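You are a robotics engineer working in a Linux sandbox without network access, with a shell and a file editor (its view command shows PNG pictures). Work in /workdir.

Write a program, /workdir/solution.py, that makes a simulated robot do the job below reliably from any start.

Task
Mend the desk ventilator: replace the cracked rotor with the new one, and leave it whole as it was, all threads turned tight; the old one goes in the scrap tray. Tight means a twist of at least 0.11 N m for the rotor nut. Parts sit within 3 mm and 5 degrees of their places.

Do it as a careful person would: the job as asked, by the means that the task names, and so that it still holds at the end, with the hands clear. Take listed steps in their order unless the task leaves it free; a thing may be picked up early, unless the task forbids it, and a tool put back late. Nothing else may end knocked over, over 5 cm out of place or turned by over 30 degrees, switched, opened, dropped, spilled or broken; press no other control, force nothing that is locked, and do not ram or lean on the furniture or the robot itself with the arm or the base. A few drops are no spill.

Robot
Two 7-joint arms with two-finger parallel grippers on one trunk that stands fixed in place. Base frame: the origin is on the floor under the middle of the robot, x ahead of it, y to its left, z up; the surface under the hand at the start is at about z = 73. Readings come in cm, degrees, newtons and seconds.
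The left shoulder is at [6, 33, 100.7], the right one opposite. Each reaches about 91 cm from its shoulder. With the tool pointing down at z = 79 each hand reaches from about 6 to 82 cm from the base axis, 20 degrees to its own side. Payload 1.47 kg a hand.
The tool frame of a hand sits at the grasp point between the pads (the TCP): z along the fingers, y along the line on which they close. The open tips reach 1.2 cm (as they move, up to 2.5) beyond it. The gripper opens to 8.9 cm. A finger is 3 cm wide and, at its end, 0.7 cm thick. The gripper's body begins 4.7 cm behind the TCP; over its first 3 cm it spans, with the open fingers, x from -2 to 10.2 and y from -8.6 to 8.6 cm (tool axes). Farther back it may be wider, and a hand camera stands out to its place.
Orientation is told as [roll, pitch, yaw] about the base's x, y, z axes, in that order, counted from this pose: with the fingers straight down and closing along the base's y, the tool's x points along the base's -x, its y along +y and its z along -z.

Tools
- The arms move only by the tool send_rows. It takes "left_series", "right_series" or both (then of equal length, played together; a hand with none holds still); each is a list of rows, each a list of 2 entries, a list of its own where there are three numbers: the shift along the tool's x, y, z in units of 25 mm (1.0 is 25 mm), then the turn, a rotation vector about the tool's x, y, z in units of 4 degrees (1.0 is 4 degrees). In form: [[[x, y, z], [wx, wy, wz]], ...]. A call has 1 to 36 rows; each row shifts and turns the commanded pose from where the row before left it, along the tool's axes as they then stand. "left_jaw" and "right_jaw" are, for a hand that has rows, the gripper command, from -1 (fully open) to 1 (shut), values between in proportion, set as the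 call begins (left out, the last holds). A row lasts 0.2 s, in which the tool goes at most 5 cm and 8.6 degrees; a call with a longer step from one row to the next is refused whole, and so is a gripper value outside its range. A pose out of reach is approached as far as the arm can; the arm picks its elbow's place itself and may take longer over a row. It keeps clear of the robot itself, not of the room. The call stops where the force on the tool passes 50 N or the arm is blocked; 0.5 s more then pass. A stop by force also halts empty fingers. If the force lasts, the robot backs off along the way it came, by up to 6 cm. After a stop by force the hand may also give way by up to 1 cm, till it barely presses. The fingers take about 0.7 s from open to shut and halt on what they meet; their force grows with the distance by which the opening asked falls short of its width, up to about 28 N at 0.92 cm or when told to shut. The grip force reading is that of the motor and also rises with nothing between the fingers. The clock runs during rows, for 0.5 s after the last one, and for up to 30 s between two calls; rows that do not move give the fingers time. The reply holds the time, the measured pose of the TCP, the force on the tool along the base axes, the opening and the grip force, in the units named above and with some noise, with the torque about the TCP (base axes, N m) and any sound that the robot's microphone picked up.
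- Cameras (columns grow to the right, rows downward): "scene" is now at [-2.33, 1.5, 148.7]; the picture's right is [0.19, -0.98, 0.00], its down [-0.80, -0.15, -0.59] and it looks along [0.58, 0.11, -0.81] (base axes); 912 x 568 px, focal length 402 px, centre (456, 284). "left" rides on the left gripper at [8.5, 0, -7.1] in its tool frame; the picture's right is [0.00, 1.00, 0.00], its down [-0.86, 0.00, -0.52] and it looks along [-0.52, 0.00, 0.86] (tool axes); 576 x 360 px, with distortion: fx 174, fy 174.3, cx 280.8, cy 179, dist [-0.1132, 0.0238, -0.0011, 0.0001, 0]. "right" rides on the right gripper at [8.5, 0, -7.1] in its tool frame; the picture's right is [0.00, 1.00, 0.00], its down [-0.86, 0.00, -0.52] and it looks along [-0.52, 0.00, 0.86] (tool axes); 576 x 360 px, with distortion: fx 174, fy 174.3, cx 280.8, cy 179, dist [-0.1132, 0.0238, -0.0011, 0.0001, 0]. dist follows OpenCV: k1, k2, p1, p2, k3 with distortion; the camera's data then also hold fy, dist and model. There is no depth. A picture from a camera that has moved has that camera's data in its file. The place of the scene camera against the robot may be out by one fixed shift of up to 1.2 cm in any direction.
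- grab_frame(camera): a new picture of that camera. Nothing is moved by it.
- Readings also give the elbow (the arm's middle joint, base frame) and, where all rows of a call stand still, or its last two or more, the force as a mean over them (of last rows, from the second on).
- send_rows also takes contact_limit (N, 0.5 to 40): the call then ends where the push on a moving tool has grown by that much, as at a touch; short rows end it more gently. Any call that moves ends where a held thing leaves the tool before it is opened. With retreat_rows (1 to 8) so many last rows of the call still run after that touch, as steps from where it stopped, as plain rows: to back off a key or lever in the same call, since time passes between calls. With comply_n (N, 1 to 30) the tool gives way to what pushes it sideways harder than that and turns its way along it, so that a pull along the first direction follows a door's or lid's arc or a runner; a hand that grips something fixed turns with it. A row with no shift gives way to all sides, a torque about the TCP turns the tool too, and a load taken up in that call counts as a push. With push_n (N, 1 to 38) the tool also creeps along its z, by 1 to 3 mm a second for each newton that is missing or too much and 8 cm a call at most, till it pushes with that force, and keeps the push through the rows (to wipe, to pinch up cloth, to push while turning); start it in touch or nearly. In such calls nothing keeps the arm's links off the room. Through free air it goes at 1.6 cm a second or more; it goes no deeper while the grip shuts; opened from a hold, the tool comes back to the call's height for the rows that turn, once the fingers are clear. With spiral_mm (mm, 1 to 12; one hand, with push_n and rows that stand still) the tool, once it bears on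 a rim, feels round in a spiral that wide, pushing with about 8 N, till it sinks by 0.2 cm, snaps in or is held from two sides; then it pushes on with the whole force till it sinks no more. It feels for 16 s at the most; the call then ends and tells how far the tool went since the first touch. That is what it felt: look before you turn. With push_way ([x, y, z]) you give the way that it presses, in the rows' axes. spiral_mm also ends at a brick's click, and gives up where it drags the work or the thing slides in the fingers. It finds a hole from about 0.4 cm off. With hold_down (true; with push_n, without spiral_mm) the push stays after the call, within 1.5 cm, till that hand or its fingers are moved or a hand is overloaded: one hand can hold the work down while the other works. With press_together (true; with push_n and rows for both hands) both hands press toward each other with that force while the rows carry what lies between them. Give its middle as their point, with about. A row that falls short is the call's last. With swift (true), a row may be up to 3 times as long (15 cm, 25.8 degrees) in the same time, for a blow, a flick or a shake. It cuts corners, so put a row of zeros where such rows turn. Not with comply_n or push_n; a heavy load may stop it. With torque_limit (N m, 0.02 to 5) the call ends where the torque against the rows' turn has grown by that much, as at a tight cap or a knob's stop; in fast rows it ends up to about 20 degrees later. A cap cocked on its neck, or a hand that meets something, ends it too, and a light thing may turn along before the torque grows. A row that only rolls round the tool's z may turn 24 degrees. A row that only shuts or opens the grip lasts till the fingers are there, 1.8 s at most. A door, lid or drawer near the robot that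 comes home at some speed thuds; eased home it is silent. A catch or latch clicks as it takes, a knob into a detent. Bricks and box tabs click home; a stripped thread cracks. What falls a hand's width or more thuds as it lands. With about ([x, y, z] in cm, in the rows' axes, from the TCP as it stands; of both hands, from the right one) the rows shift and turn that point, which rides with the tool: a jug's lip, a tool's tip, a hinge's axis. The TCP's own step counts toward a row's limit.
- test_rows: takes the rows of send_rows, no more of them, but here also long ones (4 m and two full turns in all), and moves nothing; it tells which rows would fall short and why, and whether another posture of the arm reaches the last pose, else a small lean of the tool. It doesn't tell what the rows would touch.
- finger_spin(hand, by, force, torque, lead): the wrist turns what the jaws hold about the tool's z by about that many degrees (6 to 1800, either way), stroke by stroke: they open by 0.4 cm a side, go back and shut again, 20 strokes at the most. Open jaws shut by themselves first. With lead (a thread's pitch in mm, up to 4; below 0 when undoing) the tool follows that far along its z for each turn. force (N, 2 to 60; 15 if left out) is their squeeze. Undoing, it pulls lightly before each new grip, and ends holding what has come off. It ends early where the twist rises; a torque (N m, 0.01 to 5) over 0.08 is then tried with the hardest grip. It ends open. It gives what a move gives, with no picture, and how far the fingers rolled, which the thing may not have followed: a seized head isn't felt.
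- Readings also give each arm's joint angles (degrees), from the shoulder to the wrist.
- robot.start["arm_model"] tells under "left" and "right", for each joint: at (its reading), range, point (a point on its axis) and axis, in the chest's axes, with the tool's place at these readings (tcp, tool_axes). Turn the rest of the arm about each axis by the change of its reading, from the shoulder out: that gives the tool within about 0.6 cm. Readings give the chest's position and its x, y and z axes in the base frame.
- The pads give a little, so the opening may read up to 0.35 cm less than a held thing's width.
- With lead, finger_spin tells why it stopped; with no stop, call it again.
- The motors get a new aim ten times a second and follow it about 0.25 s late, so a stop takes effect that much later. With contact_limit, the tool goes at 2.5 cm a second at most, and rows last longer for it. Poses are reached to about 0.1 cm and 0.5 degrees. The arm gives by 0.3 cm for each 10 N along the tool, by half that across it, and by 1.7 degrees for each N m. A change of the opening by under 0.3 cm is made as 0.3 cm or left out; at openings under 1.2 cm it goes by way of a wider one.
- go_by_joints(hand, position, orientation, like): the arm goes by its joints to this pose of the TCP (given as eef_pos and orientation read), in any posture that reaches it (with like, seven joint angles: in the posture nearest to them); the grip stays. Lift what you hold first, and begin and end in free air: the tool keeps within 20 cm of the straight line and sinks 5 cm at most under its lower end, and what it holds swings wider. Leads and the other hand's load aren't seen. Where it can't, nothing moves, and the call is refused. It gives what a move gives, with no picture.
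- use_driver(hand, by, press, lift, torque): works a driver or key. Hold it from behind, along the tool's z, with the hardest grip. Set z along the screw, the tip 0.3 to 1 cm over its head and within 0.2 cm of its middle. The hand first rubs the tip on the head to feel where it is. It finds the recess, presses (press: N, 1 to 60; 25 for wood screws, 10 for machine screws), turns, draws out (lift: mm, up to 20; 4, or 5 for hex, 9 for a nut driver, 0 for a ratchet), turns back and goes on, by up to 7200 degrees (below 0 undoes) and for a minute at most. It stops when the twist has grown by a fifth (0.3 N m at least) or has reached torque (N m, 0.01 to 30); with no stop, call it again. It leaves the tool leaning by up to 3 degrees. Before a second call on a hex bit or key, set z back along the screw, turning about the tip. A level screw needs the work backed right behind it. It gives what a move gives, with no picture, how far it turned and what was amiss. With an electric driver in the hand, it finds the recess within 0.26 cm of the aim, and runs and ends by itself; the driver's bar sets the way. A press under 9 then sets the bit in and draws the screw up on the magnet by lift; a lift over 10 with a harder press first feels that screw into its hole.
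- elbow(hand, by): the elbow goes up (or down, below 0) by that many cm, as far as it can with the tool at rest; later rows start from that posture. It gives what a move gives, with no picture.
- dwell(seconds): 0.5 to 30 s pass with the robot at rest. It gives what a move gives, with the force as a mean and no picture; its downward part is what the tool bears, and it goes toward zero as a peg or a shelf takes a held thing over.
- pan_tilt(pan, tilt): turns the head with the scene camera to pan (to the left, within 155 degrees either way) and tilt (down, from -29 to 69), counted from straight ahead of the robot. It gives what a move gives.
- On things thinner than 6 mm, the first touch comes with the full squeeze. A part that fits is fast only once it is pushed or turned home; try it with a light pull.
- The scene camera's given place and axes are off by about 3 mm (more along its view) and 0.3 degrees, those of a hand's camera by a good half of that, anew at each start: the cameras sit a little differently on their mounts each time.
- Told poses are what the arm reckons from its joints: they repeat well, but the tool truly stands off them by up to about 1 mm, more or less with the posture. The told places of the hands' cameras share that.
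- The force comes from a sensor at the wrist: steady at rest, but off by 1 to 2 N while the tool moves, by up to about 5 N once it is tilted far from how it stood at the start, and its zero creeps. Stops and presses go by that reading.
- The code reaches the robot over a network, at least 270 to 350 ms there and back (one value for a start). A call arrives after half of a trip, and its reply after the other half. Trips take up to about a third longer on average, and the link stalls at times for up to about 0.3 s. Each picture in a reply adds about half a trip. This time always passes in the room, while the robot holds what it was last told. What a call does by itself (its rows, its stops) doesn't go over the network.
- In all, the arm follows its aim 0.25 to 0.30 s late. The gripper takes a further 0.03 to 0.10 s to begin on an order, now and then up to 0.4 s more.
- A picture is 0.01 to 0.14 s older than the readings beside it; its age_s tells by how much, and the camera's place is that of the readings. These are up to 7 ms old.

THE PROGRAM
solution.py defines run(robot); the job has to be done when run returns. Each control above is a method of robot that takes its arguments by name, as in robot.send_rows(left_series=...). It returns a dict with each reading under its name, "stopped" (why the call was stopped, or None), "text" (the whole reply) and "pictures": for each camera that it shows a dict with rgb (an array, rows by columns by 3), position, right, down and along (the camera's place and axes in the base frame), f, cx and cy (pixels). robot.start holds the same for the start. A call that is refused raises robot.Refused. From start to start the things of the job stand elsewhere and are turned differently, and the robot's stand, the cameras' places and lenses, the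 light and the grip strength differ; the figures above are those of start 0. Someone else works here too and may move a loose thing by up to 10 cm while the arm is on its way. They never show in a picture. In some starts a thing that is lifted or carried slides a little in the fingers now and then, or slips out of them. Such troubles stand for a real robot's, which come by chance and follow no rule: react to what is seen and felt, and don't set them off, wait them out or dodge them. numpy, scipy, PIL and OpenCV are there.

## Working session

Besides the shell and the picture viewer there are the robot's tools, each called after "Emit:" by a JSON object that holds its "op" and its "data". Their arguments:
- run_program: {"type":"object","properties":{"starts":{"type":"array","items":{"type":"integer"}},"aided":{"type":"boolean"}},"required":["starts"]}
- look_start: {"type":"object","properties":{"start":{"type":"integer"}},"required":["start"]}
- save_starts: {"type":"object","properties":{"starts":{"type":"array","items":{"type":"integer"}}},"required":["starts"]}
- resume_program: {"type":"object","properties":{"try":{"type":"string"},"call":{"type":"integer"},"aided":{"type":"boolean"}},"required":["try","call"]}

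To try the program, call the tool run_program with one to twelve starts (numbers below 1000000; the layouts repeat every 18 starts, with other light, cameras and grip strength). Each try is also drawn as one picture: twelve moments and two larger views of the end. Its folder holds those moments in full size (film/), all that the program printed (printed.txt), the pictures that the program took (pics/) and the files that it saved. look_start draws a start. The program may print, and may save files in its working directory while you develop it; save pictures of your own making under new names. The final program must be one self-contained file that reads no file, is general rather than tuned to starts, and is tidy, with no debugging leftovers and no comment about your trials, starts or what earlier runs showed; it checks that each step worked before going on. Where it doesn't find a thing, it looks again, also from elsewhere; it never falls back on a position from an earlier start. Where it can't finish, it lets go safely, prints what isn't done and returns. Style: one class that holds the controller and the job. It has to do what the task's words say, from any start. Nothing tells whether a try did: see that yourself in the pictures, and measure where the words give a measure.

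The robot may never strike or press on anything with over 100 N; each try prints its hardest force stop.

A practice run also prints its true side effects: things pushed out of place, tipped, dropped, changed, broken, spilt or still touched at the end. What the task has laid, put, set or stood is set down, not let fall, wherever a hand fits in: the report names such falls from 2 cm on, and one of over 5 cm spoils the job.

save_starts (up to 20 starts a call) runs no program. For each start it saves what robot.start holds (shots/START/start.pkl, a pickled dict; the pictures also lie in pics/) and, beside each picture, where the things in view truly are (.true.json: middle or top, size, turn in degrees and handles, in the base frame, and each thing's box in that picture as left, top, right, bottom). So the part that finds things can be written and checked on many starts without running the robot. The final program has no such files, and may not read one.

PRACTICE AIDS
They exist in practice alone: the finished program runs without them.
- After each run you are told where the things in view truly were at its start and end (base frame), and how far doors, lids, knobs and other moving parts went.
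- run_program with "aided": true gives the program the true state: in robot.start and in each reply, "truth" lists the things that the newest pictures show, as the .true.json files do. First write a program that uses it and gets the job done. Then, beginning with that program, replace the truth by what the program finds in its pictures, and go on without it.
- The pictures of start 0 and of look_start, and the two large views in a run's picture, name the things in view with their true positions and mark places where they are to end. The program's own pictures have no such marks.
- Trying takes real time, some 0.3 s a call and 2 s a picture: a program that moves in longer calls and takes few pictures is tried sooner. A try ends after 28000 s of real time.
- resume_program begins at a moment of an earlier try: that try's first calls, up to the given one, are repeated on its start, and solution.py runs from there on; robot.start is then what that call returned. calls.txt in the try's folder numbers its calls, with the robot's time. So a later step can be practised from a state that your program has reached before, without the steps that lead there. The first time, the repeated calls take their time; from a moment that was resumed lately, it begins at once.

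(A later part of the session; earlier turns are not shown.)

```bash
cd /workdir; ls; ls dev; wc -l dev/main.py; sed -n 1,330p dev/main.py
```

```text
dev
log.txt
pics
runs
shots
solution.py
start0
aid.py
base.py
bench.py
drop1.py
drop2.py
drop3.py
e1.py
e10.py
e11.py
e12.py
e13.py
e14.py
e15.py
e16.py
e17.py
e18.py
e19.py
e2.py
e20.py
e21.py
e22.py
e23.py
e24.py
e25.py
e3.py
e4.py
e5.py
e6.py
e7.py
e8.py
e9.py
ed.py
f.sh
fumble.py
kin.py
last.sh
log.py
main.py
main_v1.py
main_v2.py
main_v3.py
mkres.py
mont.py
mp.py
pk.py
t1.py
t2.py
t3.py
t4.py
t5.py
t6.py
t7.py
t8.py
950 dev/main.py
"""Mend the desk ventilator: swap its cracked rotor for the new one.

Lengths are in cm and angles in degrees; places are in the robot's base frame.
A tool's yaw is the bearing from its camera to its fingers.
"""
from collections import namedtuple
from functools import partial

import cv2
import numpy as np
from scipy import ndimage
from scipy.optimize import least_squares
from scipy.spatial.transform import Rotation

TABLE = 73.0
CARRY = TABLE + 22.0        # tool height at which a held part clears the ventilator
SIDE = {"left": 1, "right": -1}
OTHER = {"left": "right", "right": "left"}
SHOULDER = {"left": (6.0, 33.0), "right": (6.0, -33.0)}
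REST = {"left": (44.0, 22.0, TABLE + 31.0), "right": (44.0, -42.0, TABLE + 31.0)}
YAW = {"left": 270, "right": -270}      # with the camera on the hand's own side
PARKING = {"left": (-21, 6), "right": (-19, -27), "guard": (-24, -12)}      # from the ventilator
WORKSPACE = (50.0, -5.0), 50.0, 0.5     # middle, half width and cell of the table's chart
FINGERTIP = 2.5             # how far nearly shut fingers reach beyond the tool point
CAMERA_ASIDE = 8.5          # of a hand's camera from the tool's axis
STANDOFF = 8.3              # height of the tool over what its camera measures
TIP_LEANS = -25, 50         # of the tool, where it takes and where it leaves a tumbled part
UP = 0, 0, 1
STILL = [[0, 0, 0], [0, 0, 0]]
TRIES = 5

RIM_HEIGHT, RIM_RADIUS = TABLE + 13.1, 10.1
PEG_RADIUS = 10.8
KNOB_TOP = TABLE + 17.4
TRAY_FLOOR, TRAY_RIM, TRAY_WIDTH = TABLE + 0.4, TABLE + 2.8, 18.0
NUT_PITCH = 1.0             # mm
NUT_TIGHT, NUT_HOME = 0.13, 0.18        # N m: tight with a margin, and hard against its stop

# area: what shows of its colour from above; width, play: the finger gap that holds it;
# grip, mark: heights of the tool point and of the sighted feature over its foot;
# seat: height of its foot when fitted; lead: how far it sinks into its seat;
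# shape: the (bottom, top, radius) of each drum of a part small enough to tumble;
# tilt: the angle from upright at which it then lies on its side.
Part = namedtuple("Part", "name hand colour area radius width grip mark seat lead shape tilt play",
                  defaults=((), 90, 0.45))
CLIPS = {hand: Part(f"{hand} clip", hand, "red", 9.5, 1.65, 2.2, 3.15, 0.75, TABLE + 13.1, 1.2,
                    ((0.0, 0.25, 1.65), (0.25, 1.4, 0.9), (1.4, 2.1, 1.15)), 108) for hand in SIDE}
NUT = Part("nut", "left", "teal", 9.0, 1.5, 2.95, 2.9, 1.35, TABLE + 12.0, 1.0, ((0.0, 2.0, 1.5),))
GUARD = Part("guard", "left", "teal", 15.5, 9.6, 4.1, 6.25, 4.35, TABLE + 12.5, 0.6)
OLD_ROTOR = Part("old rotor", "left", "brown", 95.0, 7.8, 3.35, 4.2, 2.8, TABLE + 9.2, 3.8)
NEW_ROTOR = OLD_ROTOR._replace(name="new rotor", colour="blue")


class VentilatorMender:
    """Finds the parts in the pictures, moves the arms and does the job."""

    def __init__(self, robot):
        self.robot = robot
        self.state = robot.start
        self.yaw = dict.fromkeys(SIDE)          # unwrapped; None while the posture is unknown
        self.aim = dict.fromkeys(SIDE)          # the axes each tool is meant to have
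        self.held = dict.fromkeys(SIDE)
        self.pressing = dict.fromkeys(SIDE, False)
        self.camera_shift = {hand: np.zeros(3) for hand in SIDE}
        self.peg_shift = {hand: np.zeros(2) for hand in SIDE}
        self.head = None
        self.view = None                        # the picture of the latest measurement
        self.chart = None                       # how much bare table lies round each spot
        self.centre = None                      # the ventilator's axis
        self.bearing = None                     # from its axis to its left peg
        self.places = {}                        # where parts were last known to be

    # ---------------------------------------------------------------- the job

    def run(self):
        steps = [
            ("find the ventilator", self.find_ventilator),
            ("take the left clip off", partial(self.take_clip_off, "left")),
            ("take the right clip off", partial(self.take_clip_off, "right")),
            ("take the guard off", self.take_guard_off),
            ("unscrew the nut", self.unscrew_nut),
            ("put the old rotor in the scrap tray", self.scrap_old_rotor),
            ("fit the new rotor", self.fit_new_rotor),
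            ("screw the nut on tight", self.fit_nut),
            ("fit the guard", self.fit_guard),
            ("fit the left clip", partial(self.fit_clip, "left")),
            ("fit the right clip", partial(self.fit_clip, "right")),
        ]
        while steps and self.attempt(*steps[0]):
            steps.pop(0)
        self.let_go()
        print("Not done: " + "; ".join(name for name, _ in steps) if steps else "Done.")

    def attempt(self, name, step):
        """Run a step; after a setback, free the hands and begin it again."""
        for _ in range(TRIES):
            try:
                step()
                return True
            except (RuntimeError, self.robot.Refused) as trouble:
                print(f"Setback in '{name}': {trouble}")
                self.let_go()
        return False

    def let_go(self):
        """Set down what is carried, release what is not, and draw both hands back."""
        for hand in sorted(SIDE, key=lambda hand: self.held[hand] is not None):
            unload = [self.park, self.rest, self.park] if self.held[hand] else []
            for action in unload + [self.withdraw, self.rest]:
                try:
                    action(hand)
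                except (RuntimeError, self.robot.Refused) as trouble:
                    print(f"Setback in clearing the {hand} hand: {trouble}")

    def find_ventilator(self):
        for hand in SIDE:
            self.swing(hand, YAW[hand])
        for picture in self.look_around():
            self.centre = self.see_part(picture, WORKSPACE[0], GUARD, GUARD.seat, within=32.0)
            if self.centre is not None:
                break
        else:
            raise RuntimeError("the ventilator is not in sight")
        self.rest("right")
        self.survey()
        self.calibrate("left", self.centre, RIM_HEIGHT, self.see_rim)
        self.rest("left")
        clip = CLIPS["right"]
        self.calibrate("right", self.peg("right"), clip.seat + clip.mark,
                       partial(self.see_part, part=clip, foot=clip.seat, within=2.5))
        self.rest("right")

    def take_clip_off(self, hand):
        clip = CLIPS[hand]
        self.survey()
        self.rest("left")
        self.hold_ventilator(OTHER[hand])
        place = self.sight(hand, clip, self.peg(hand), clip.seat, YAW[hand], within=1.5)
        if place is not None:
            if clip.name not in self.places:
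                self.peg_shift[hand] += place - self.peg(hand)
            self.grip(hand, clip, place, clip.seat)
            self.shift(hand, 2.5, step=0.2)
            self.take(hand, clip)
        self.rest(OTHER[hand])
        self.put_aside(clip)

    def take_guard_off(self):
        self.survey()
        place = self.sight("left", GUARD, self.centre, GUARD.seat, YAW["left"], within=1.5)
        if place is not None:
            self.grip("left", GUARD, place, GUARD.seat)
            self.shift("left", 1.5, step=0.3)
            self.take("left", GUARD)
        self.put_aside(GUARD)

    def unscrew_nut(self):
        self.survey()
        if self.on_shaft(NUT):
            self.grip("left", NUT, self.centre, NUT.seat)
            self.spin(-1, "come off", force=25)
            self.shift("left", 1.0, step=0.2)
            self.take("left", NUT)
        self.put_aside(NUT)

    def scrap_old_rotor(self):
        self.survey()
        on_shaft = self.on_shaft(OLD_ROTOR)
        tray, holds_rotor = self.find_tray()
        if holds_rotor:
            return
        place, foot = (self.centre, OLD_ROTOR.seat) if on_shaft else self.find_loose(OLD_ROTOR)[1:3]
        lean = max(self.lean_for(tray), self.lean_for(place) * (not on_shaft))
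        rotor = OLD_ROTOR._replace(grip=OLD_ROTOR.grip + self.lean_rise(lean))
        self.travel("left", place, self.toward_shoulder("left", place), lean)
        self.grip("left", rotor, place, foot)
        self.shift("left", 4.5, step=0.5)
        self.take("left", rotor)
        way = tray - self.centre
        clear = self.centre + way * min(1.0, 21.0 / np.linalg.norm(way))
        self.travel("left", clear, self.toward_shoulder("left", tray), lean)
        self.set_down("left", tray, TRAY_FLOOR)
        if not self.look_into_tray(tray)[1]:
            raise RuntimeError("the old rotor does not lie in the tray")

    def fit_new_rotor(self):
        self.survey()
        self.pick_up(NEW_ROTOR)
        self.insert(NEW_ROTOR, self.centre, NEW_ROTOR.seat + 1.0, spiral=4)
        self.release("left")
        self.survey()
        if not self.on_shaft(NEW_ROTOR):
            raise RuntimeError("the new rotor is not on the shaft")

    def fit_nut(self):
        self.survey()
        if self.on_shaft(NUT):
            self.grip("left", NUT, self.centre, NUT.seat + 0.3)
        else:
            self.pick_up(NUT)
            self.insert(NUT, self.centre, NUT.seat + 0.8, spiral=3)
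        self.spin(1, "twist", force=20, torque=0.07)
        self.release("left")
        self.survey()
        if not self.on_shaft(NUT):
            raise RuntimeError("the nut is not on the shaft")
        self.tighten_nut()

    def tighten_nut(self):
        """Turn in small steps and read the twist at rest, so that the ventilator is not turned along."""
        self.send("left", [STILL] * 4)
        zero = self.state["left_wrist_torque"][2]
        self.grip("left", NUT, self.centre, NUT.seat)
        self.yaw["left"] = None
        tight_steps = 0
        for _ in range(16):
            self.send("left", [[[0, 0, 0], [0, 0, 0.4]]] * 2 + [STILL] * 3)
            twist = self.state["left_wrist_torque"][2] - zero
            tight_steps += twist >= NUT_TIGHT
            if twist >= NUT_HOME or tight_steps == 6:
                self.release("left")
                return
        raise RuntimeError("the nut is not tight yet")

    def fit_guard(self):
        self.survey()
        self.pick_up(GUARD)
        self.insert(GUARD, self.centre, GUARD.seat + 0.3, spiral=3)
        self.release("left")
        self.survey()
        if self.sight("left", GUARD, self.centre, GUARD.seat, YAW["left"], within=0.4) is None:
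            raise RuntimeError("the guard sits askew")

    def fit_clip(self, hand):
        clip = CLIPS[hand]
        self.survey()
        self.rest("left")
        if np.linalg.norm(self.places[clip.name] - self.peg(hand)) < 5.0:
            self.take_clip_off(hand)
        self.pick_up(clip)
        self.travel(hand, self.peg(hand), YAW[hand])
        self.hold_ventilator(OTHER[hand])
        self.insert(clip, self.peg(hand), clip.seat + 0.9, spiral=5)
        for force in (20, 29, 38):
            if "snap" not in self.state["text"]:
                self.press(hand, force)
        if "snap" not in self.state["text"]:
            raise RuntimeError("the clip did not snap home")
        self.release(hand)
        self.rest(OTHER[hand])
        if self.sight(hand, clip, self.peg(hand), clip.seat, YAW[hand], within=1.0) is None:
            raise RuntimeError("the clip is not on its peg")
        self.rest(hand)

    # ---------------------------------------------------------------- handling

    def hold_ventilator(self, hand):
        """Press on the guard's knob with shut fingers, leaning away from the other hand."""
        self.rise(hand)
        self.jaw(hand, 0)
        axes = self.axes(225 * SIDE[hand], 25, 125 * SIDE[hand])
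        point = np.append(self.centre, KNOB_TOP) - FINGERTIP * axes[:, 2]
        self.move(hand, point + [0, 0, 6], axes)
        self.move(hand, point + [0, 0, 1.5], axes)
        self.touch(hand, point[2] - 0.8)
        self.press(hand, 30, hold_down=True)

    def press(self, hand, force, **options):
        """Push straight down, giving way to the sides."""
        self.pressing[hand] = force > 1
        self.send(hand, [STILL] * 15, push_n=force, push_way=(-self.pose(hand)[1][2]).tolist(),
                  comply_n=1, **options)

    def ease(self, hand):
        if self.pressing[hand]:
            self.press(hand, 1)

    def grip(self, hand, part, place, foot):
        height = foot + part.grip
        self.jaw(hand, part.width + part.play + 1.55)
        self.settle(hand, (*place, height + 2.5))
        self.move(hand, (*place, height), step=0.5, contact_limit=6)
        if self.state["stopped"]:
            if self.pose(hand)[0][2] > height + 1.3:
                raise RuntimeError(f"the fingers met something beside the {part.name}")
            self.shift(hand, 0.3, step=0.3)
        self.jaw(hand, 0)
        self.check_grip(hand, part)

    def check_grip(self, hand, part):
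        self.places[part.name] = self.pose(hand)[0][:2]
        if abs(self.state[hand + "_finger_gap"] - part.width) > part.play:
            self.held[hand] = None
            raise RuntimeError(f"the {part.name} is not in the fingers")

    def take(self, hand, part):
        """Count a gripped part as carried from here on, and lift it."""
        self.check_grip(hand, part)
        self.held[hand] = part
        self.rise(hand)

    def pick_up(self, part):
        """Take a part from the table; one that has strayed or tumbled is first set down properly."""
        sought = part
        for _ in range(8):
            hand, place, foot, top = self.find_loose(sought)
            sought = part if top[2] > 0.5 else part._replace(hand="right")
            if top[2] < 0.5:
                self.move_tumbled(hand, sought, place, top)
                continue
            ready = foot == TABLE and hand == part.hand
            self.grip(hand, part if ready else self.any_way_up(part), place, foot)
            self.take(hand, part if ready else self.any_way_up(part))
            if ready:
                return
            self.park(hand)
        raise RuntimeError(f"the {part.name} cannot be stood up")

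    def move_tumbled(self, hand, part, place, top):
        """The left hand passes a tumbled part on; the right one, which has room to lean, stands it up."""
        wanted = self.yaw[hand] if abs(top[2]) > 0.5 else self.bearing_of(-top)
        yaw = self.clear_yaw(hand, part, place, wanted)
        self.travel(hand, place, yaw)
        self.grip(hand, self.any_way_up(part), place, TABLE)
        self.take(hand, self.any_way_up(part))
        if hand == "left":
            self.park(hand)
            return
        place = self.free_place(hand, part, room=11.0)
        across = self.toward_shoulder(hand, place) - 80
```

```bash
cd /workdir; sed -n 330,660p dev/main.py
```

```text
        across = self.toward_shoulder(hand, place) - 80
        self.travel(hand, place, across + 180 * (self.between(yaw, wanted) > 90))
        self.set_down(hand, place, TABLE)
        for _ in range(3):
            place, top = self.examine(hand, part, place, across)
            askew = 0 if abs(top[2]) > 0.5 else (self.bearing_of(-top) - across + 180) % 360 - 180
            if top[2] > 0.5 or abs(askew) > 25:
                break
            self.tip(hand, part, place, across + askew)
        self.rest(hand)

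    def tip(self, hand, part, place, yaw):
        """Grip a part leaning one way and set it down leaning the other, so that it settles on its next face."""
        part = self.any_way_up(part)
        part = part._replace(grip=part.grip + self.lean_rise(-TIP_LEANS[0]))
        before, after = (place + 2.0 * np.sin(np.radians(lean)) * self.heading(yaw) for lean in TIP_LEANS)
        self.travel(hand, before, yaw, TIP_LEANS[0])
        self.grip(hand, part, before, TABLE)
        self.take(hand, part)
        self.travel(hand, after, yaw, TIP_LEANS[1])
        self.set_down(hand, after, TABLE)
        self.rise(hand)

    def lay_flat(self, part, guess):
        """If a wide part leans against the ventilator, take it along its own axis and park it; return its place."""
        self.rest("right")
        yaw = self.bearing_of(guess - self.centre) % 360
        stations = guess + [(10, -8), (10, -1)] @ self.heading(np.array([yaw, yaw + 90]))
        mark = self.triangulate(part, guess, TABLE + 6.0, stations, yaw, lean=15)
        if mark is None or mark[2] < TABLE + part.mark + 2.0:
            return guess
        yaw = self.bearing_of(mark[:2] - self.centre) % 360
        steepness = min((mark[2] - TABLE) / np.hypot(part.radius, part.mark), 0.995)
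        lean = np.degrees(np.arcsin(steepness) - np.arctan2(part.mark, part.radius))
        point = mark - (part.grip - part.mark) * self.axes(yaw, lean)[:, 2]
        self.travel("left", point[:2], yaw, lean)
        self.grip("left", part, point[:2], point[2] - part.grip)
        self.take("left", part)
        self.park("left")
        return self.places[part.name]

    @staticmethod
    def any_way_up(part):
        return part._replace(width=2.6, play=1.1, grip=2.9) if part.shape else part

    def put_aside(self, part):
        """Park a part just taken off; if it was already off its seat, fetch it from where it lies."""
        if not self.held[part.hand]:
            self.pick_up(part)
        self.park(part.hand)
        self.rest("right")

    def park(self, hand):
        part = self.held[hand]
        if part:
            self.rise(hand)
            place = self.free_place(hand, part, room=max(part.radius + 2.5, 6.0))
            self.travel(hand, place, self.clear_yaw(hand, part, place))
            self.set_down(hand, place, TABLE)

    def set_down(self, hand, place, floor):
        part = self.held[hand]
        height = floor + part.grip
        self.move(hand, (*place, height + 8.0))
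        self.move(hand, (*place, height + 2.0), step=0.5, contact_limit=6)
        if not self.state["stopped"]:
            self.touch(hand, height - 2.0)
        if self.pose(hand)[0][2] > height + 1.5:
            raise RuntimeError(f"something is in the way of the {part.name}")
        self.release(hand)

    def insert(self, part, place, entered, spiral):
        """Lower a held part onto its seat and feel for the way in until its foot is below `entered`."""
        hand = part.hand
        self.travel(hand, place, YAW[hand])
        self.settle(hand, (*place, part.seat + part.lead + part.grip + 1.2))
        self.touch(hand, part.seat + part.grip - 1.0)
        for feels_left in (2, 1, 0):
            if self.pose(hand)[0][2] - part.grip < entered:
                break
            if not feels_left:
                raise RuntimeError(f"the {part.name} does not go onto its seat")
            self.pressing[hand] = True
            self.send(hand, [STILL] * 5, push_n=5, spiral_mm=spiral)
            self.ease(hand)
        self.held[hand] = None

    def spin(self, way, sign, **options):
        """Turn the nut on (way 1) or off (way -1) until the reply holds `sign`."""
        self.ease("left")
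        self.yaw["left"] = None
        for _ in range(5):
            self.call("finger_spin", hand="left", by=1800 * way, lead=NUT_PITCH * way, **options)
            if sign in (self.state["stopped"] or ""):
                return
        raise RuntimeError("the nut does not run along its thread")

    def release(self, hand):
        """Open the fingers a little and go straight up."""
        self.held[hand] = None
        self.ease(hand)
        self.jaw(hand, min(self.state[hand + "_finger_gap"] + 1.6, 8.8))
        self.shift(hand, 3.0, step=1.0)

    def withdraw(self, hand):
        if self.held[hand]:
            self.touch(hand, TABLE)
        if self.held[hand] or self.pose(hand)[0][2] < CARRY - 1.0:
            self.release(hand)

    # ---------------------------------------------------------------- looking

    def picture(self, camera):
        """A new picture, with its colours balanced on the table's green."""
        picture = dict(self.robot.grab_frame(camera=camera)["pictures"][camera])
        if camera in SIDE:
            picture["position"] = picture["position"] + self.pose(camera)[1] @ self.camera_shift[camera]
        rgb = picture["rgb"].astype(np.float32)
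        red, green, blue = np.moveaxis(np.log(cv2.blur(rgb, (5, 5)) + 8), -1, 0)
        table = (abs(green - (red + blue) / 2 - 0.2) < 0.09) & (abs(red - blue) < 0.4)
        if table.mean() > 0.02:
            rgb *= np.float32([60, 75, 60]) / np.median(rgb[table], axis=0)
        picture["rgb"] = rgb
        return picture

    def scene(self, pan=5, tilt=52):
        """A picture from the head; the chart of the bare table is drawn anew from it."""
        if self.head != (pan, tilt):
            self.call("pan_tilt", pan=pan, tilt=tilt)
            self.head = pan, tilt
        picture = self.picture("scene")
        bare = self.mask(self.plan(picture, self.grid(*WORKSPACE), TABLE), "table")
        self.chart = ndimage.distance_transform_edt(ndimage.binary_closing(bare)) * WORKSPACE[2]
        return picture

    def room(self, places):
        middle, half, cell = WORKSPACE
        return ndimage.map_coordinates(self.chart, np.moveaxis(places - middle + half, -1, 0) / cell, order=1)

    def look_around(self):
        """Pictures of the table from ever more viewpoints."""
        yield self.scene()
        for hand in SIDE:
            self.rest(hand)
        for pan in (30, -25, 5):
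            yield self.scene(pan)
        for hand, place in (("left", (62, 16)), ("right", (56, -12)), ("left", (42, 0)), ("right", (42, -32))):
            self.rest(OTHER[hand])
            self.travel(hand, np.array(place, float), YAW[hand])
            yield self.picture(hand)

    def measure(self, hand, guess, height, yaw, see):
        """Hover over a feature until `see` finds it right under the tool; return its place."""
        self.travel(hand, guess, yaw, stay_low=height + STANDOFF > CARRY - 2.0)
        self.jaw(hand, 6.0)
        for _ in range(4):
            self.approach(hand, (*guess, height + STANDOFF))
            self.view = self.picture(hand)
            place = see(self.view, guess)
            if place is None or np.linalg.norm(place - guess) < 0.6:
                return place
            if np.linalg.norm(place - guess) > 3.0:
                self.travel(hand, place, yaw)
            guess = place
        return None

    def calibrate(self, hand, guess, height, see):
        """Sight one feature from opposite yaws to learn how far the camera is off its told place."""
        places, frames = [], []
        for yaw in (90 * SIDE[hand], YAW[hand]):
            places.append(self.measure(hand, guess, height, yaw, see))
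            frames.append(self.pose(hand)[1][:2, :2])
        if any(place is None for place in places):
            raise RuntimeError(f"the {hand} camera does not see the ventilator")
        shift = np.linalg.solve(frames[0] - frames[1], places[1] - places[0])
        if np.linalg.norm(shift) > 1.0:
            raise RuntimeError(f"the two views of the {hand} camera disagree")
        self.camera_shift[hand][:2] += shift

    def survey(self):
        """Measure where the ventilator stands and how it is turned."""
        for aside in ((0, 0), (-7, 0), (0, 7)):
            centre = self.measure("left", self.centre + aside, RIM_HEIGHT, YAW["left"], self.see_rim)
            if centre is not None:
                self.centre, self.bearing = centre, self.see_lug(self.view, centre)
                return
        raise RuntimeError("the ventilator's rim is not in sight")

    def on_shaft(self, part):
        """Whether the picture of the latest survey shows this part on the ventilator's axis."""
        return self.see_part(self.view, self.centre, part, part.seat, 0.6 + part.radius / 5) is not None

    def sight(self, hand, part, guess, foot, yaw, within):
        see = partial(self.see_handle, part=part, foot=foot, within=within)
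        return self.measure(hand, guess, foot + part.mark, yaw, see)

    def examine(self, hand, part, guess, yaw):
        """Hover over a part on the table; return its place (None if it is gone) and where its top points."""
        if not part.shape:
            return self.sight(hand, part, guess, TABLE, yaw, within=12.0), UP
        self.travel(hand, guess + CAMERA_ASIDE * self.heading(yaw), yaw)
        overhead = self.picture(hand)
        place = self.sight(hand, part, guess, TABLE, yaw, within=12.0)
        return (None, UP) if place is None else self.see_lie((overhead, self.view), place, part)

    def find_loose(self, part):
        """Hover over a loose part; return the hand, its place, its foot's height and where its top points."""
        for picture in self.look_around():
            seen = self.see_part(picture, self.places.get(part.name, self.centre), part, TABLE, within=45.0)
            if seen is not None:
                if not part.shape and np.linalg.norm(seen - self.centre) < RIM_RADIUS + part.radius + 2.0:
                    seen = self.lay_flat(part, seen)
                hand = self.hand_for(part, seen)
                place, top = self.examine(hand, part, seen, self.clear_yaw(hand, part, seen))
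                if place is not None:
                    return hand, place, TABLE, top
        self.rest("right")
        mark = self.triangulate(part, self.centre, part.seat, self.centre + [(0, 0), (-6, 0)], YAW["left"])
        if mark is None or np.linalg.norm(mark[:2] - self.centre) > 13.0:
            raise RuntimeError(f"the {part.name} is nowhere to be seen")
        hand = self.hand_for(part, mark[:2])
        self.travel(hand, mark[:2], YAW[hand])
        return hand, mark[:2], mark[2] - part.mark, UP

    def triangulate(self, part, guess, foot, stations, yaw, lean=0.0):
        """Where the left camera's lines of sight to a part meet, taken with the tool at two stations."""
        eyes, ways = [], []
        for station in stations:
            self.travel("left", station, yaw, lean)
            self.jaw("left", 8.8)
            picture = self.picture("left")
            place = self.see_handle(picture, guess, part, foot, within=12.0)
            if place is None:
                return None
            eyes.append(picture["position"])
            ways.append(np.append(place, foot + part.mark) - eyes[-1])
        lengths = np.linalg.lstsq(np.column_stack([ways[0], -ways[1]]), eyes[1] - eyes[0], rcond=None)[0]
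        first, second = np.array(eyes) + lengths[:, None] * np.array(ways)
        return (first + second) / 2 if np.linalg.norm(first - second) < 1.0 else None

    def hand_for(self, part, place):
        """The part's own hand, unless the other one reaches the place better; the idle one rests."""
        hand = min(SIDE, key=lambda hand: self.strain(hand, place, 17.0) + 0.5 * (hand != part.hand))
        self.rest(OTHER[hand])
        return hand

    def find_tray(self):
        """Return the tray's place and whether the old rotor lies in it."""
        for picture in self.look_around():
            seen = self.see_tray(picture, self.centre + (5, 15), within=35.0)
            if seen is not None:
                self.rest("right")
                tray, holds_rotor = self.look_into_tray(seen)
                if tray is not None:
                    return tray, holds_rotor
        raise RuntimeError("the scrap tray is nowhere to be seen")

    def look_into_tray(self, guess):
        lean, yaw = self.lean_for(guess), self.toward_shoulder("left", guess)
        self.travel("left", guess + (2 + 14 * np.sin(np.radians(lean))) * self.heading(yaw), yaw, lean)
        picture = self.picture("left")
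        tray = self.see_tray(picture, guess, within=11.0)
        return tray, tray is not None and self.see_part(picture, tray, OLD_ROTOR, TRAY_FLOOR, 2.5) is not None

    def free_place(self, hand, part, room):
        """The free spot of table nearest to where this part is best kept."""
        if self.pose(hand)[0][0] < self.centre[0] - 8.0:
            self.rest(hand)     # from there the arm would hide the table
        self.scene()
        grid = self.grid(*WORKSPACE)
        liked = self.centre + PARKING["guard" if part == GUARD else part.hand]
        lack = (np.maximum(0, room - self.chart)
                + np.maximum(0, 20.5 + part.radius / 4 - np.linalg.norm(grid - self.centre, axis=-1))
                + np.maximum(0, grid[..., 1] - self.centre[1] - 28)
                + np.maximum(self.strain(hand, grid, 14.5), self.strain(part.hand, grid, 14.5)))
        cost = 20 * lack + np.linalg.norm((grid - liked) * (2.5, 1), axis=-1)
        return grid[np.unravel_index(cost.argmin(), cost.shape)]

    # ---------------------------------------------------------------- pictures

    @staticmethod
    def grid(middle, half, cell):
        steps = np.arange(-half, half + cell / 2, cell)
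        return np.stack(np.meshgrid(steps, steps, indexing="ij"), axis=-1) + middle

    @staticmethod
    def plan(picture, grid, height):
        """The picture's colours at these places of a level plane; black where it shows none."""
        rays = np.dstack([grid, np.full(grid.shape[:2], height)]) - picture["position"]
        depth = np.maximum(rays @ picture["along"], 1.0)
        x, y = rays @ picture["right"] / depth, rays @ picture["down"] / depth
        k1, k2, p1, p2, k3 = picture.get("dist", np.zeros(5))
        r2 = x * x + y * y
        radial = 1 + r2 * (k1 + r2 * (k2 + r2 * k3))
        u = (x * radial + 2 * p1 * x * y + p2 * (r2 + 2 * x * x)) * picture["f"] + picture["cx"]
        v = (y * radial + 2 * p2 * x * y + p1 * (r2 + 2 * y * y)) * picture.get("fy", picture["f"]) + picture["cy"]
        return cv2.remap(picture["rgb"], np.float32(u), np.float32(v), cv2.INTER_LINEAR)

    @staticmethod
    def apparent(picture, points, height):
        """Where the lines of sight to these points cross a level plane."""
        rays = points - picture["position"]
        return (picture["position"] + rays * (height - picture["position"][2]) / rays[..., 2:])[..., :2]

    @staticmethod
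    def mask(rgb, colour):
        rgb = cv2.blur(rgb, (3, 3))
        red, green, blue = np.moveaxis(np.log(rgb + 8), -1, 0)
        greenness = green - (red + blue) / 2
        if colour == "table":
            return (greenness > 0.1) & (abs(red - blue) < 0.35) & (green > red)
        if colour == "teal":
            under_glare = rgb[..., 1:].min(axis=-1) - rgb[..., 0] > 24
            return (((green - red > 0.55) & (blue - red > 0.35)) | under_glare) & (blue - green < 0.1)
        if colour == "red":
            return red - green > 0.5
        if colour == "blue":
            return (blue - red > 0.4) & (blue - green > 0.25)
        if colour == "brown":
            return (red - blue > 0.25) & (red - green > -0.08) & (red - green < 0.25)
        return (greenness < 0.1) & (rgb.min(axis=-1) < 80) & (rgb.max(axis=-1) > 0)

    def see_part(self, picture, guess, part, foot, within):
        """The middle of the patch nearest to the guess that has the part's colour and size."""
        cell, height = max(0.05, within / 200), foot + part.mark
        grid = self.grid(guess, within + part.radius + 2.0, cell)
        rgb = self.plan(picture, grid, height)
        labels, _ = ndimage.label(ndimage.binary_fill_holes(self.mask(rgb, part.colour)))
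        areas = np.bincount(labels.ravel()) * cell ** 2
        others = [place for name, place in self.places.items()
                  if name != part.name and {name, part.name} <= {"left clip", "right clip"}]
```

```bash
cd /workdir; sed -n 660,1000p dev/main.py
```

```text
                  if name != part.name and {name, part.name} <= {"left clip", "right clip"}]
        found = []
        for label in np.flatnonzero((areas > 0.4 * part.area) & (areas < 2.2 * part.area)):
            patch = grid[labels == label]
            place = patch.mean(axis=0)
            if np.linalg.norm(place - guess) > within or np.linalg.norm(patch - place, axis=1).max() > 1.4 * part.radius + 1.5:
                continue
            if any(np.linalg.norm(place - other) < 2.5 for other in others):
                continue
            if foot != TABLE or self.lies_on_table(picture, np.append(place, height), part):
                found.append(place)
        return min(found, key=lambda place: np.linalg.norm(place - guess), default=None)

    def lies_on_table(self, picture, point, part):
        """Tell a loose part from things of its colour on the ventilator, on cans and on leaflets."""
        if np.linalg.norm(self.apparent(picture, point, RIM_HEIGHT) - self.centre) < 12.5:
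            return False
        ways = self.heading(np.arange(0, 360, 4))
        inside, outside = (self.mask(self.plan(picture, point[:2] + radii[:, None, None] * ways, point[2]), "table").mean()
                           for radii in (part.radius * np.arange(0.3, 0.6, 0.05), part.radius + np.arange(1.2, 2.4, 0.2)))
        return inside < 0.6 and outside > (0.45 if part.shape else 0.25)

    def see_handle(self, picture, guess, part, foot, within):
        """Where a part is gripped: the middle of its patch, or the bore in a rotor's hub."""
        place = self.see_part(picture, guess, part, foot, within)
        if place is None or "rotor" not in part.name:
            return place
        bore, contrast = self.see_bore(picture, place, foot + part.mark, within=2.2, ring=0.8)
        return bore if contrast > 0.3 else None

    def see_bore(self, picture, guess, height, within, ring):
        """The dot near the guess that differs most from a ring round it, and by how much it is darker."""
        grid = self.grid(guess, within, 0.05)
        around = np.concatenate([[[0, 0]], ring * self.heading(np.arange(0, 360, 45))])
        light = [ndimage.gaussian_filter(np.log(self.plan(picture, grid + aside, height).max(axis=-1) + 8), 3)
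                 for aside in around]
        contrast = np.min(light[1:], axis=0) - light[0]
        return grid[np.unravel_index(contrast.argmax(), contrast.shape)], contrast.max()

    def see_lie(self, pictures, place, part):
        """A small part's middle and where its top points: the way of lying that suits all pictures best."""
        lies = [(0, 0), (180, 0)] + [(part.tilt, way) for way in range(0, 360, 10)]
        turns = Rotation.from_euler("yz", lies, degrees=True).as_matrix()
        scores = np.zeros(len(lies))
        for picture in pictures:
            patch = self.see_part(picture, place, part, TABLE, within=1.5)
            if patch is not None:
                fits, middles = zip(*self.match_outlines(picture, patch, part, turns))
                scores += fits
        best = scores.argmax()
        return middles[best] if best else place, turns[best][:, 2]

    def match_outlines(self, picture, patch, part, turns):
        """For each turn of a part, how well its outline and its bore suit the patch, and where it then lies."""
        height, half, cell = TABLE + part.mark, 3.0, 0.05
        grid = self.grid(patch, half, cell)
        seen = ndimage.binary_fill_holes(self.mask(self.plan(picture, grid, height), part.colour))
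        circle = self.heading(np.arange(0, 360, 15))
        drums = np.array([[(*(radius * way), level - 1.0) for way in circle for level in (bottom, top)]
                          for bottom, top, radius in part.shape])

        def outline(points):
            drawn = np.zeros(seen.shape, np.uint8)
            for drum in (self.apparent(picture, points, height) - patch + half) / cell:
                cv2.fillConvexPoly(drawn, cv2.convexHull(np.int32(drum[:, ::-1].round())), 1)
            return drawn > 0

        for turn in turns:
            points, top = drums @ turn.T, turn[:, 2]
            middle = np.append(patch, TABLE - points[..., 2].min())
            middle[:2] += patch - grid[outline(points + middle)].mean(axis=0)
            drawn = outline(points + middle)
            fit = (drawn & seen).sum() / (drawn | seen).sum()
            mouth = middle - top
            sight = picture["position"] - mouth
            if sight @ top < -0.3 * np.linalg.norm(sight):
                contrast = self.see_bore(picture, mouth[:2], mouth[2], within=0.4, ring=0.5)[1]
                fit += 0.06 if contrast > 0.15 else -0.06
            yield fit, middle[:2]

    def see_rim(self, picture, guess):
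        """The middle of the ventilator's rim, from its outer edge on the camera's side."""
        ways = self.heading(self.bearing_of(-picture["down"]) + np.arange(-110, 111, 2))
        middles = self.grid(guess, 11.0, 0.25).reshape(-1, 1, 2)
        inner, outer = (self.plan(picture, middles + (RIM_RADIUS + beyond) * ways[::2], RIM_HEIGHT).min(axis=-1)
                        for beyond in (-0.2, 0.35))
        step = np.clip(np.log((inner + 8) / (outer + 8)), -0.6, 0.6).mean(axis=1)
        middle = middles[step.argmax(), 0]
        radii = RIM_RADIUS + np.arange(-0.8, 0.8, 0.02)
        for _ in range(2):
            white = self.plan(picture, middle + radii[:, None, None] * ways, RIM_HEIGHT).min(axis=-1)
            slope = ndimage.gaussian_filter(white, (6, 0.7), order=(1, 0), mode="nearest")
            edge = radii[20:-20][slope[20:-20].argmin(axis=0)]
            fit = least_squares(lambda circle: ways @ circle[:2] + circle[2] - edge, [0, 0, RIM_RADIUS],
                                loss="cauchy", f_scale=0.05)
            middle = middle + fit.x[:2]
        return middle if step.max() > 0.2 and np.mean(abs(fit.fun) < 0.1) > 0.4 else None

    def see_lug(self, picture, centre):
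        """The bearing of the left lug, bare or with its clip on: it is redder than the table behind it."""
        angles, radii = np.arange(45, 135, 0.2), np.arange(10.5, 11.6, 0.1)
        light = np.log(self.plan(picture, centre + radii[:, None, None] * self.heading(angles), RIM_HEIGHT) + 8)
        level = np.median(light[..., 0] - 0.7 * light[..., 1], axis=0)
        labels, count = ndimage.label(level > np.percentile(level, 35) + 0.15)
        spans = [angles[labels == label] for label in range(1, count + 1)]
        bearings = [span.mean() for span in spans if 11 < np.ptp(span) < 22]
        if not bearings and self.bearing is None:
            raise RuntimeError("the ventilator's lug is not in sight")
        return min(bearings, key=lambda bearing: abs(bearing - (self.bearing or 90)), default=self.bearing)

    def see_tray(self, picture, guess, within):
        """The middle of the best match to a dark square of the tray's size."""
        cell, margin = 0.2, 16.0
        grid = self.grid(guess, within + margin, cell)
        dark = np.float32(self.mask(self.plan(picture, grid, TRAY_RIM), "dark"))
        offsets = self.grid((0, 0), margin, cell)
        best = np.full(2, -1.0)
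        for angle in range(0, 90, 5):
            beyond = abs(offsets @ self.heading(np.array([angle, angle + 90])).T).max(axis=-1) - TRAY_WIDTH / 2
            inside, around = beyond < 0, (beyond >= 0) & (beyond < 2.0)
            pattern = np.float32(inside / inside.sum() - around / around.sum())
            best = np.maximum(cv2.matchTemplate(dark, pattern, cv2.TM_CCORR), best if angle else -1)
        peak = np.array(np.unravel_index(best.argmax(), best.shape))
        return guess - within + peak * cell if best.max() > 0.5 else None

    # ---------------------------------------------------------------- geometry

    def peg(self, hand):
        return self.centre + SIDE[hand] * PEG_RADIUS * self.heading(self.bearing) + self.peg_shift[hand]

    @staticmethod
    def heading(angle):
        return np.stack([np.cos(np.radians(angle)), np.sin(np.radians(angle))], axis=-1)

    @staticmethod
    def bearing_of(way):
        return np.degrees(np.arctan2(way[1], way[0]))

    @staticmethod
    def between(first, second):
        return abs((first - second + 180) % 360 - 180)

    def toward_shoulder(self, hand, place):
        """The yaw at which the wrist joint is centred over a place."""
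        return SIDE[hand] * (SIDE[hand] * self.bearing_of(np.subtract(SHOULDER[hand], place[:2])) % 360)

    @staticmethod
    def strain(hand, places, span):
        """How far places lie outside a band round the arm's best reach, or across on the other side."""
        off_reach = abs(np.linalg.norm(places - SHOULDER[hand], axis=-1) - 49.5)
        return np.maximum(0, np.maximum(off_reach, -SIDE[hand] * places[..., 1] - 5.0) - span)

    @staticmethod
    def lean_for(place):
        """How far the left tool has to lean to reach a place."""
        beyond = np.linalg.norm(place - SHOULDER["left"]) - 68.0
        return np.degrees(np.arcsin(np.clip(beyond / 24.0, 0, 0.58)))

    @staticmethod
    def lean_rise(lean):
        """How much lower the fingers' lowest corner lies when the tool leans."""
        return FINGERTIP * (np.cos(np.radians(lean)) - 1) + 1.5 * np.sin(np.radians(lean))

    def clear_yaw(self, hand, part, place, wanted=None):
        """The yaw nearest to the wanted one at which the hand, low over a place, keeps off everything."""
        middle = self.toward_shoulder(hand, place)
        if wanted is None:
            wanted = SIDE[hand] * min(abs(YAW[hand]), abs(middle) + 120)

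        def cost(yaw):
            frame = self.heading(np.array([yaw + 180, yaw + 90]))
            body = place + [(12, 0), (0, 7), (0, -7)] @ frame
            fingers = place + [(1.5, 3.6), (1.5, -3.6), (-1.5, 3.6), (-1.5, -3.6)] @ frame
            lack = max(0.0, 15.0 - np.linalg.norm(body - self.centre, axis=1).min())
            lack += max(0.0, body[0, 1] - max(self.centre[1] + 36.0, place[1]))
            if part.shape:
                lack += 2 * np.sum(self.room(fingers) < 0.4) + 0.7 * np.sum(self.room(body) < 0.4)
            return lack + self.between(yaw, wanted) / 200
        return min((SIDE[hand] * yaw for yaw in range(0, 331, 15) if abs(yaw - abs(middle)) < 160), key=cost)

    @classmethod
    def axes(cls, yaw, lean=0.0, toward=None):
        """The tool's axes, pointing down, with the wrist leaning toward a bearing (the yaw's own)."""
        hinge = np.append(cls.heading((yaw if toward is None else toward) + 90), 0)
        turn = Rotation.from_rotvec(np.radians(lean) * hinge) * Rotation.from_euler("z", yaw, degrees=True)
        return turn.as_matrix() * [-1, 1, -1]

    def pose(self, hand):
        turn = Rotation.from_euler("xyz", self.state[hand + "_orientation"], degrees=True)
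        return np.array(self.state[hand + "_eef_pos"], float), turn.as_matrix() * [-1, 1, -1]

    # ---------------------------------------------------------------- moving

    def call(self, control, **arguments):
        self.state = getattr(self.robot, control)(**arguments)
        for hand in filter(self.held.get, SIDE):
            self.check_grip(hand, self.held[hand])

    def send(self, hand, rows, **options):
        self.call("send_rows", **{hand + "_series": rows}, **options)

    def jaw(self, hand, gap):
        if abs(self.state[hand + "_finger_gap"] - gap) > 0.3:
            self.send(hand, [STILL], **{hand + "_jaw": 1 - gap / 4.44})

    def move(self, hand, point, axes=None, step=2.5, **options):
        """Go straight to a pose; only a move with a contact limit may be stopped short."""
        start, frame = self.pose(hand)
        way = np.subtract(point, start)
        turn = Rotation.from_matrix(frame.T @ (frame if axes is None else axes)).as_rotvec()
        count = int(min(36, max(1, np.ceil(np.linalg.norm(way) / step), np.ceil(np.linalg.norm(turn) / 0.11))))
        rows = [[(way @ frame @ Rotation.from_rotvec(turn * i / count).as_matrix() / count / 2.5).tolist(),
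                 (np.degrees(turn) / count / 4).tolist()] for i in range(count)]
        self.send(hand, rows, **options)
        if self.state["stopped"] and "contact_limit" not in options:
            self.yaw[hand] = None
            raise RuntimeError(self.state["stopped"])

    def shift(self, hand, up, step):
        self.move(hand, self.pose(hand)[0] + [0, 0, up], step=step)

    def approach(self, hand, point):
        """Go to a point near the work, ready to stop at a touch."""
        if np.linalg.norm(self.pose(hand)[0] - point) > 0.25:
            self.move(hand, point, self.aim[hand], step=0.5, contact_limit=8)
            if self.state["stopped"]:
                raise RuntimeError(f"the {hand} hand met something on its way")

    def settle(self, hand, point):
        """Approach a point and take out what is left of the error."""
        self.approach(hand, point)
        for _ in range(2):
            error = np.subtract(point, self.pose(hand)[0])
            if np.linalg.norm(error) > 1.0:
                raise RuntimeError(f"the {hand} hand does not reach its place")
            if np.linalg.norm(error[:2]) < 0.06:
                break
            self.move(hand, point - 0.3 * error)

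    def touch(self, hand, lowest):
        self.move(hand, (*self.pose(hand)[0][:2], lowest), step=0.2, contact_limit=2.5)
        if not self.state["stopped"]:
            raise RuntimeError("nothing was felt under the hand")

    def rise(self, hand):
        if self.pressing[hand] and not self.held[hand]:
            self.release(hand)
        self.ease(hand)
        up = CARRY - self.pose(hand)[0][2]
        if up > 1.0:
            self.shift(hand, up, step=2.0)

    def travel(self, hand, place, yaw, lean=0.0, stay_low=False):
        """Go over a place at carrying height; a wide turn of the wrist is made at the resting place."""
        if self.yaw[hand] is None or abs(yaw - self.yaw[hand]) > 50:
            self.rest(hand)
            self.swing(hand, yaw)
        self.yaw[hand], self.aim[hand] = yaw, self.axes(yaw, lean)
        if np.linalg.norm(self.pose(hand)[0][:2] - place) > 1.0:
            self.rise(hand)
        elif stay_low:
            return
        self.move(hand, (*place, np.clip(self.pose(hand)[0][2], CARRY, CARRY + 2)), self.aim[hand])

    def rest(self, hand):
        """Go to the resting place; by the joints if the posture is unknown or the elbow would swing out."""
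        if np.linalg.norm(self.pose(hand)[0] - REST[hand]) > 1.0:
            self.rise(hand)
            shoulder_turn, _, arm_twist = self.state[hand + "_joint angles"][:3]
            if self.yaw[hand] is not None and max(shoulder_turn, abs(arm_twist)) < 50:
                self.move(hand, REST[hand], self.axes(self.yaw[hand]))
                return
            self.yaw[hand] = None
            try:
                self.swing(hand, YAW[hand])
            except self.robot.Refused:
                self.move(hand, REST[hand], self.axes(self.bearing_of(self.pose(hand)[1][:, 1]) - 90))
                self.swing(hand, YAW[hand])

    def swing(self, hand, yaw):
        """Take up a yaw at the resting place, with the elbow up and the wrist well within its range."""
        if yaw != self.yaw[hand] or np.linalg.norm(self.pose(hand)[0] - REST[hand]) > 1.0:
            middle = abs(self.toward_shoulder(hand, REST[hand]))
            self.call("go_by_joints", hand=hand, position=list(REST[hand]),
                      orientation=[0, 0, (yaw + 180) % 360 - 180],
                      like=[180 - middle, -16, 0, 122, 0, 75, SIDE[hand] * yaw - middle])
            self.yaw[hand] = yaw


def run(robot):
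    VentilatorMender(robot).run()
```

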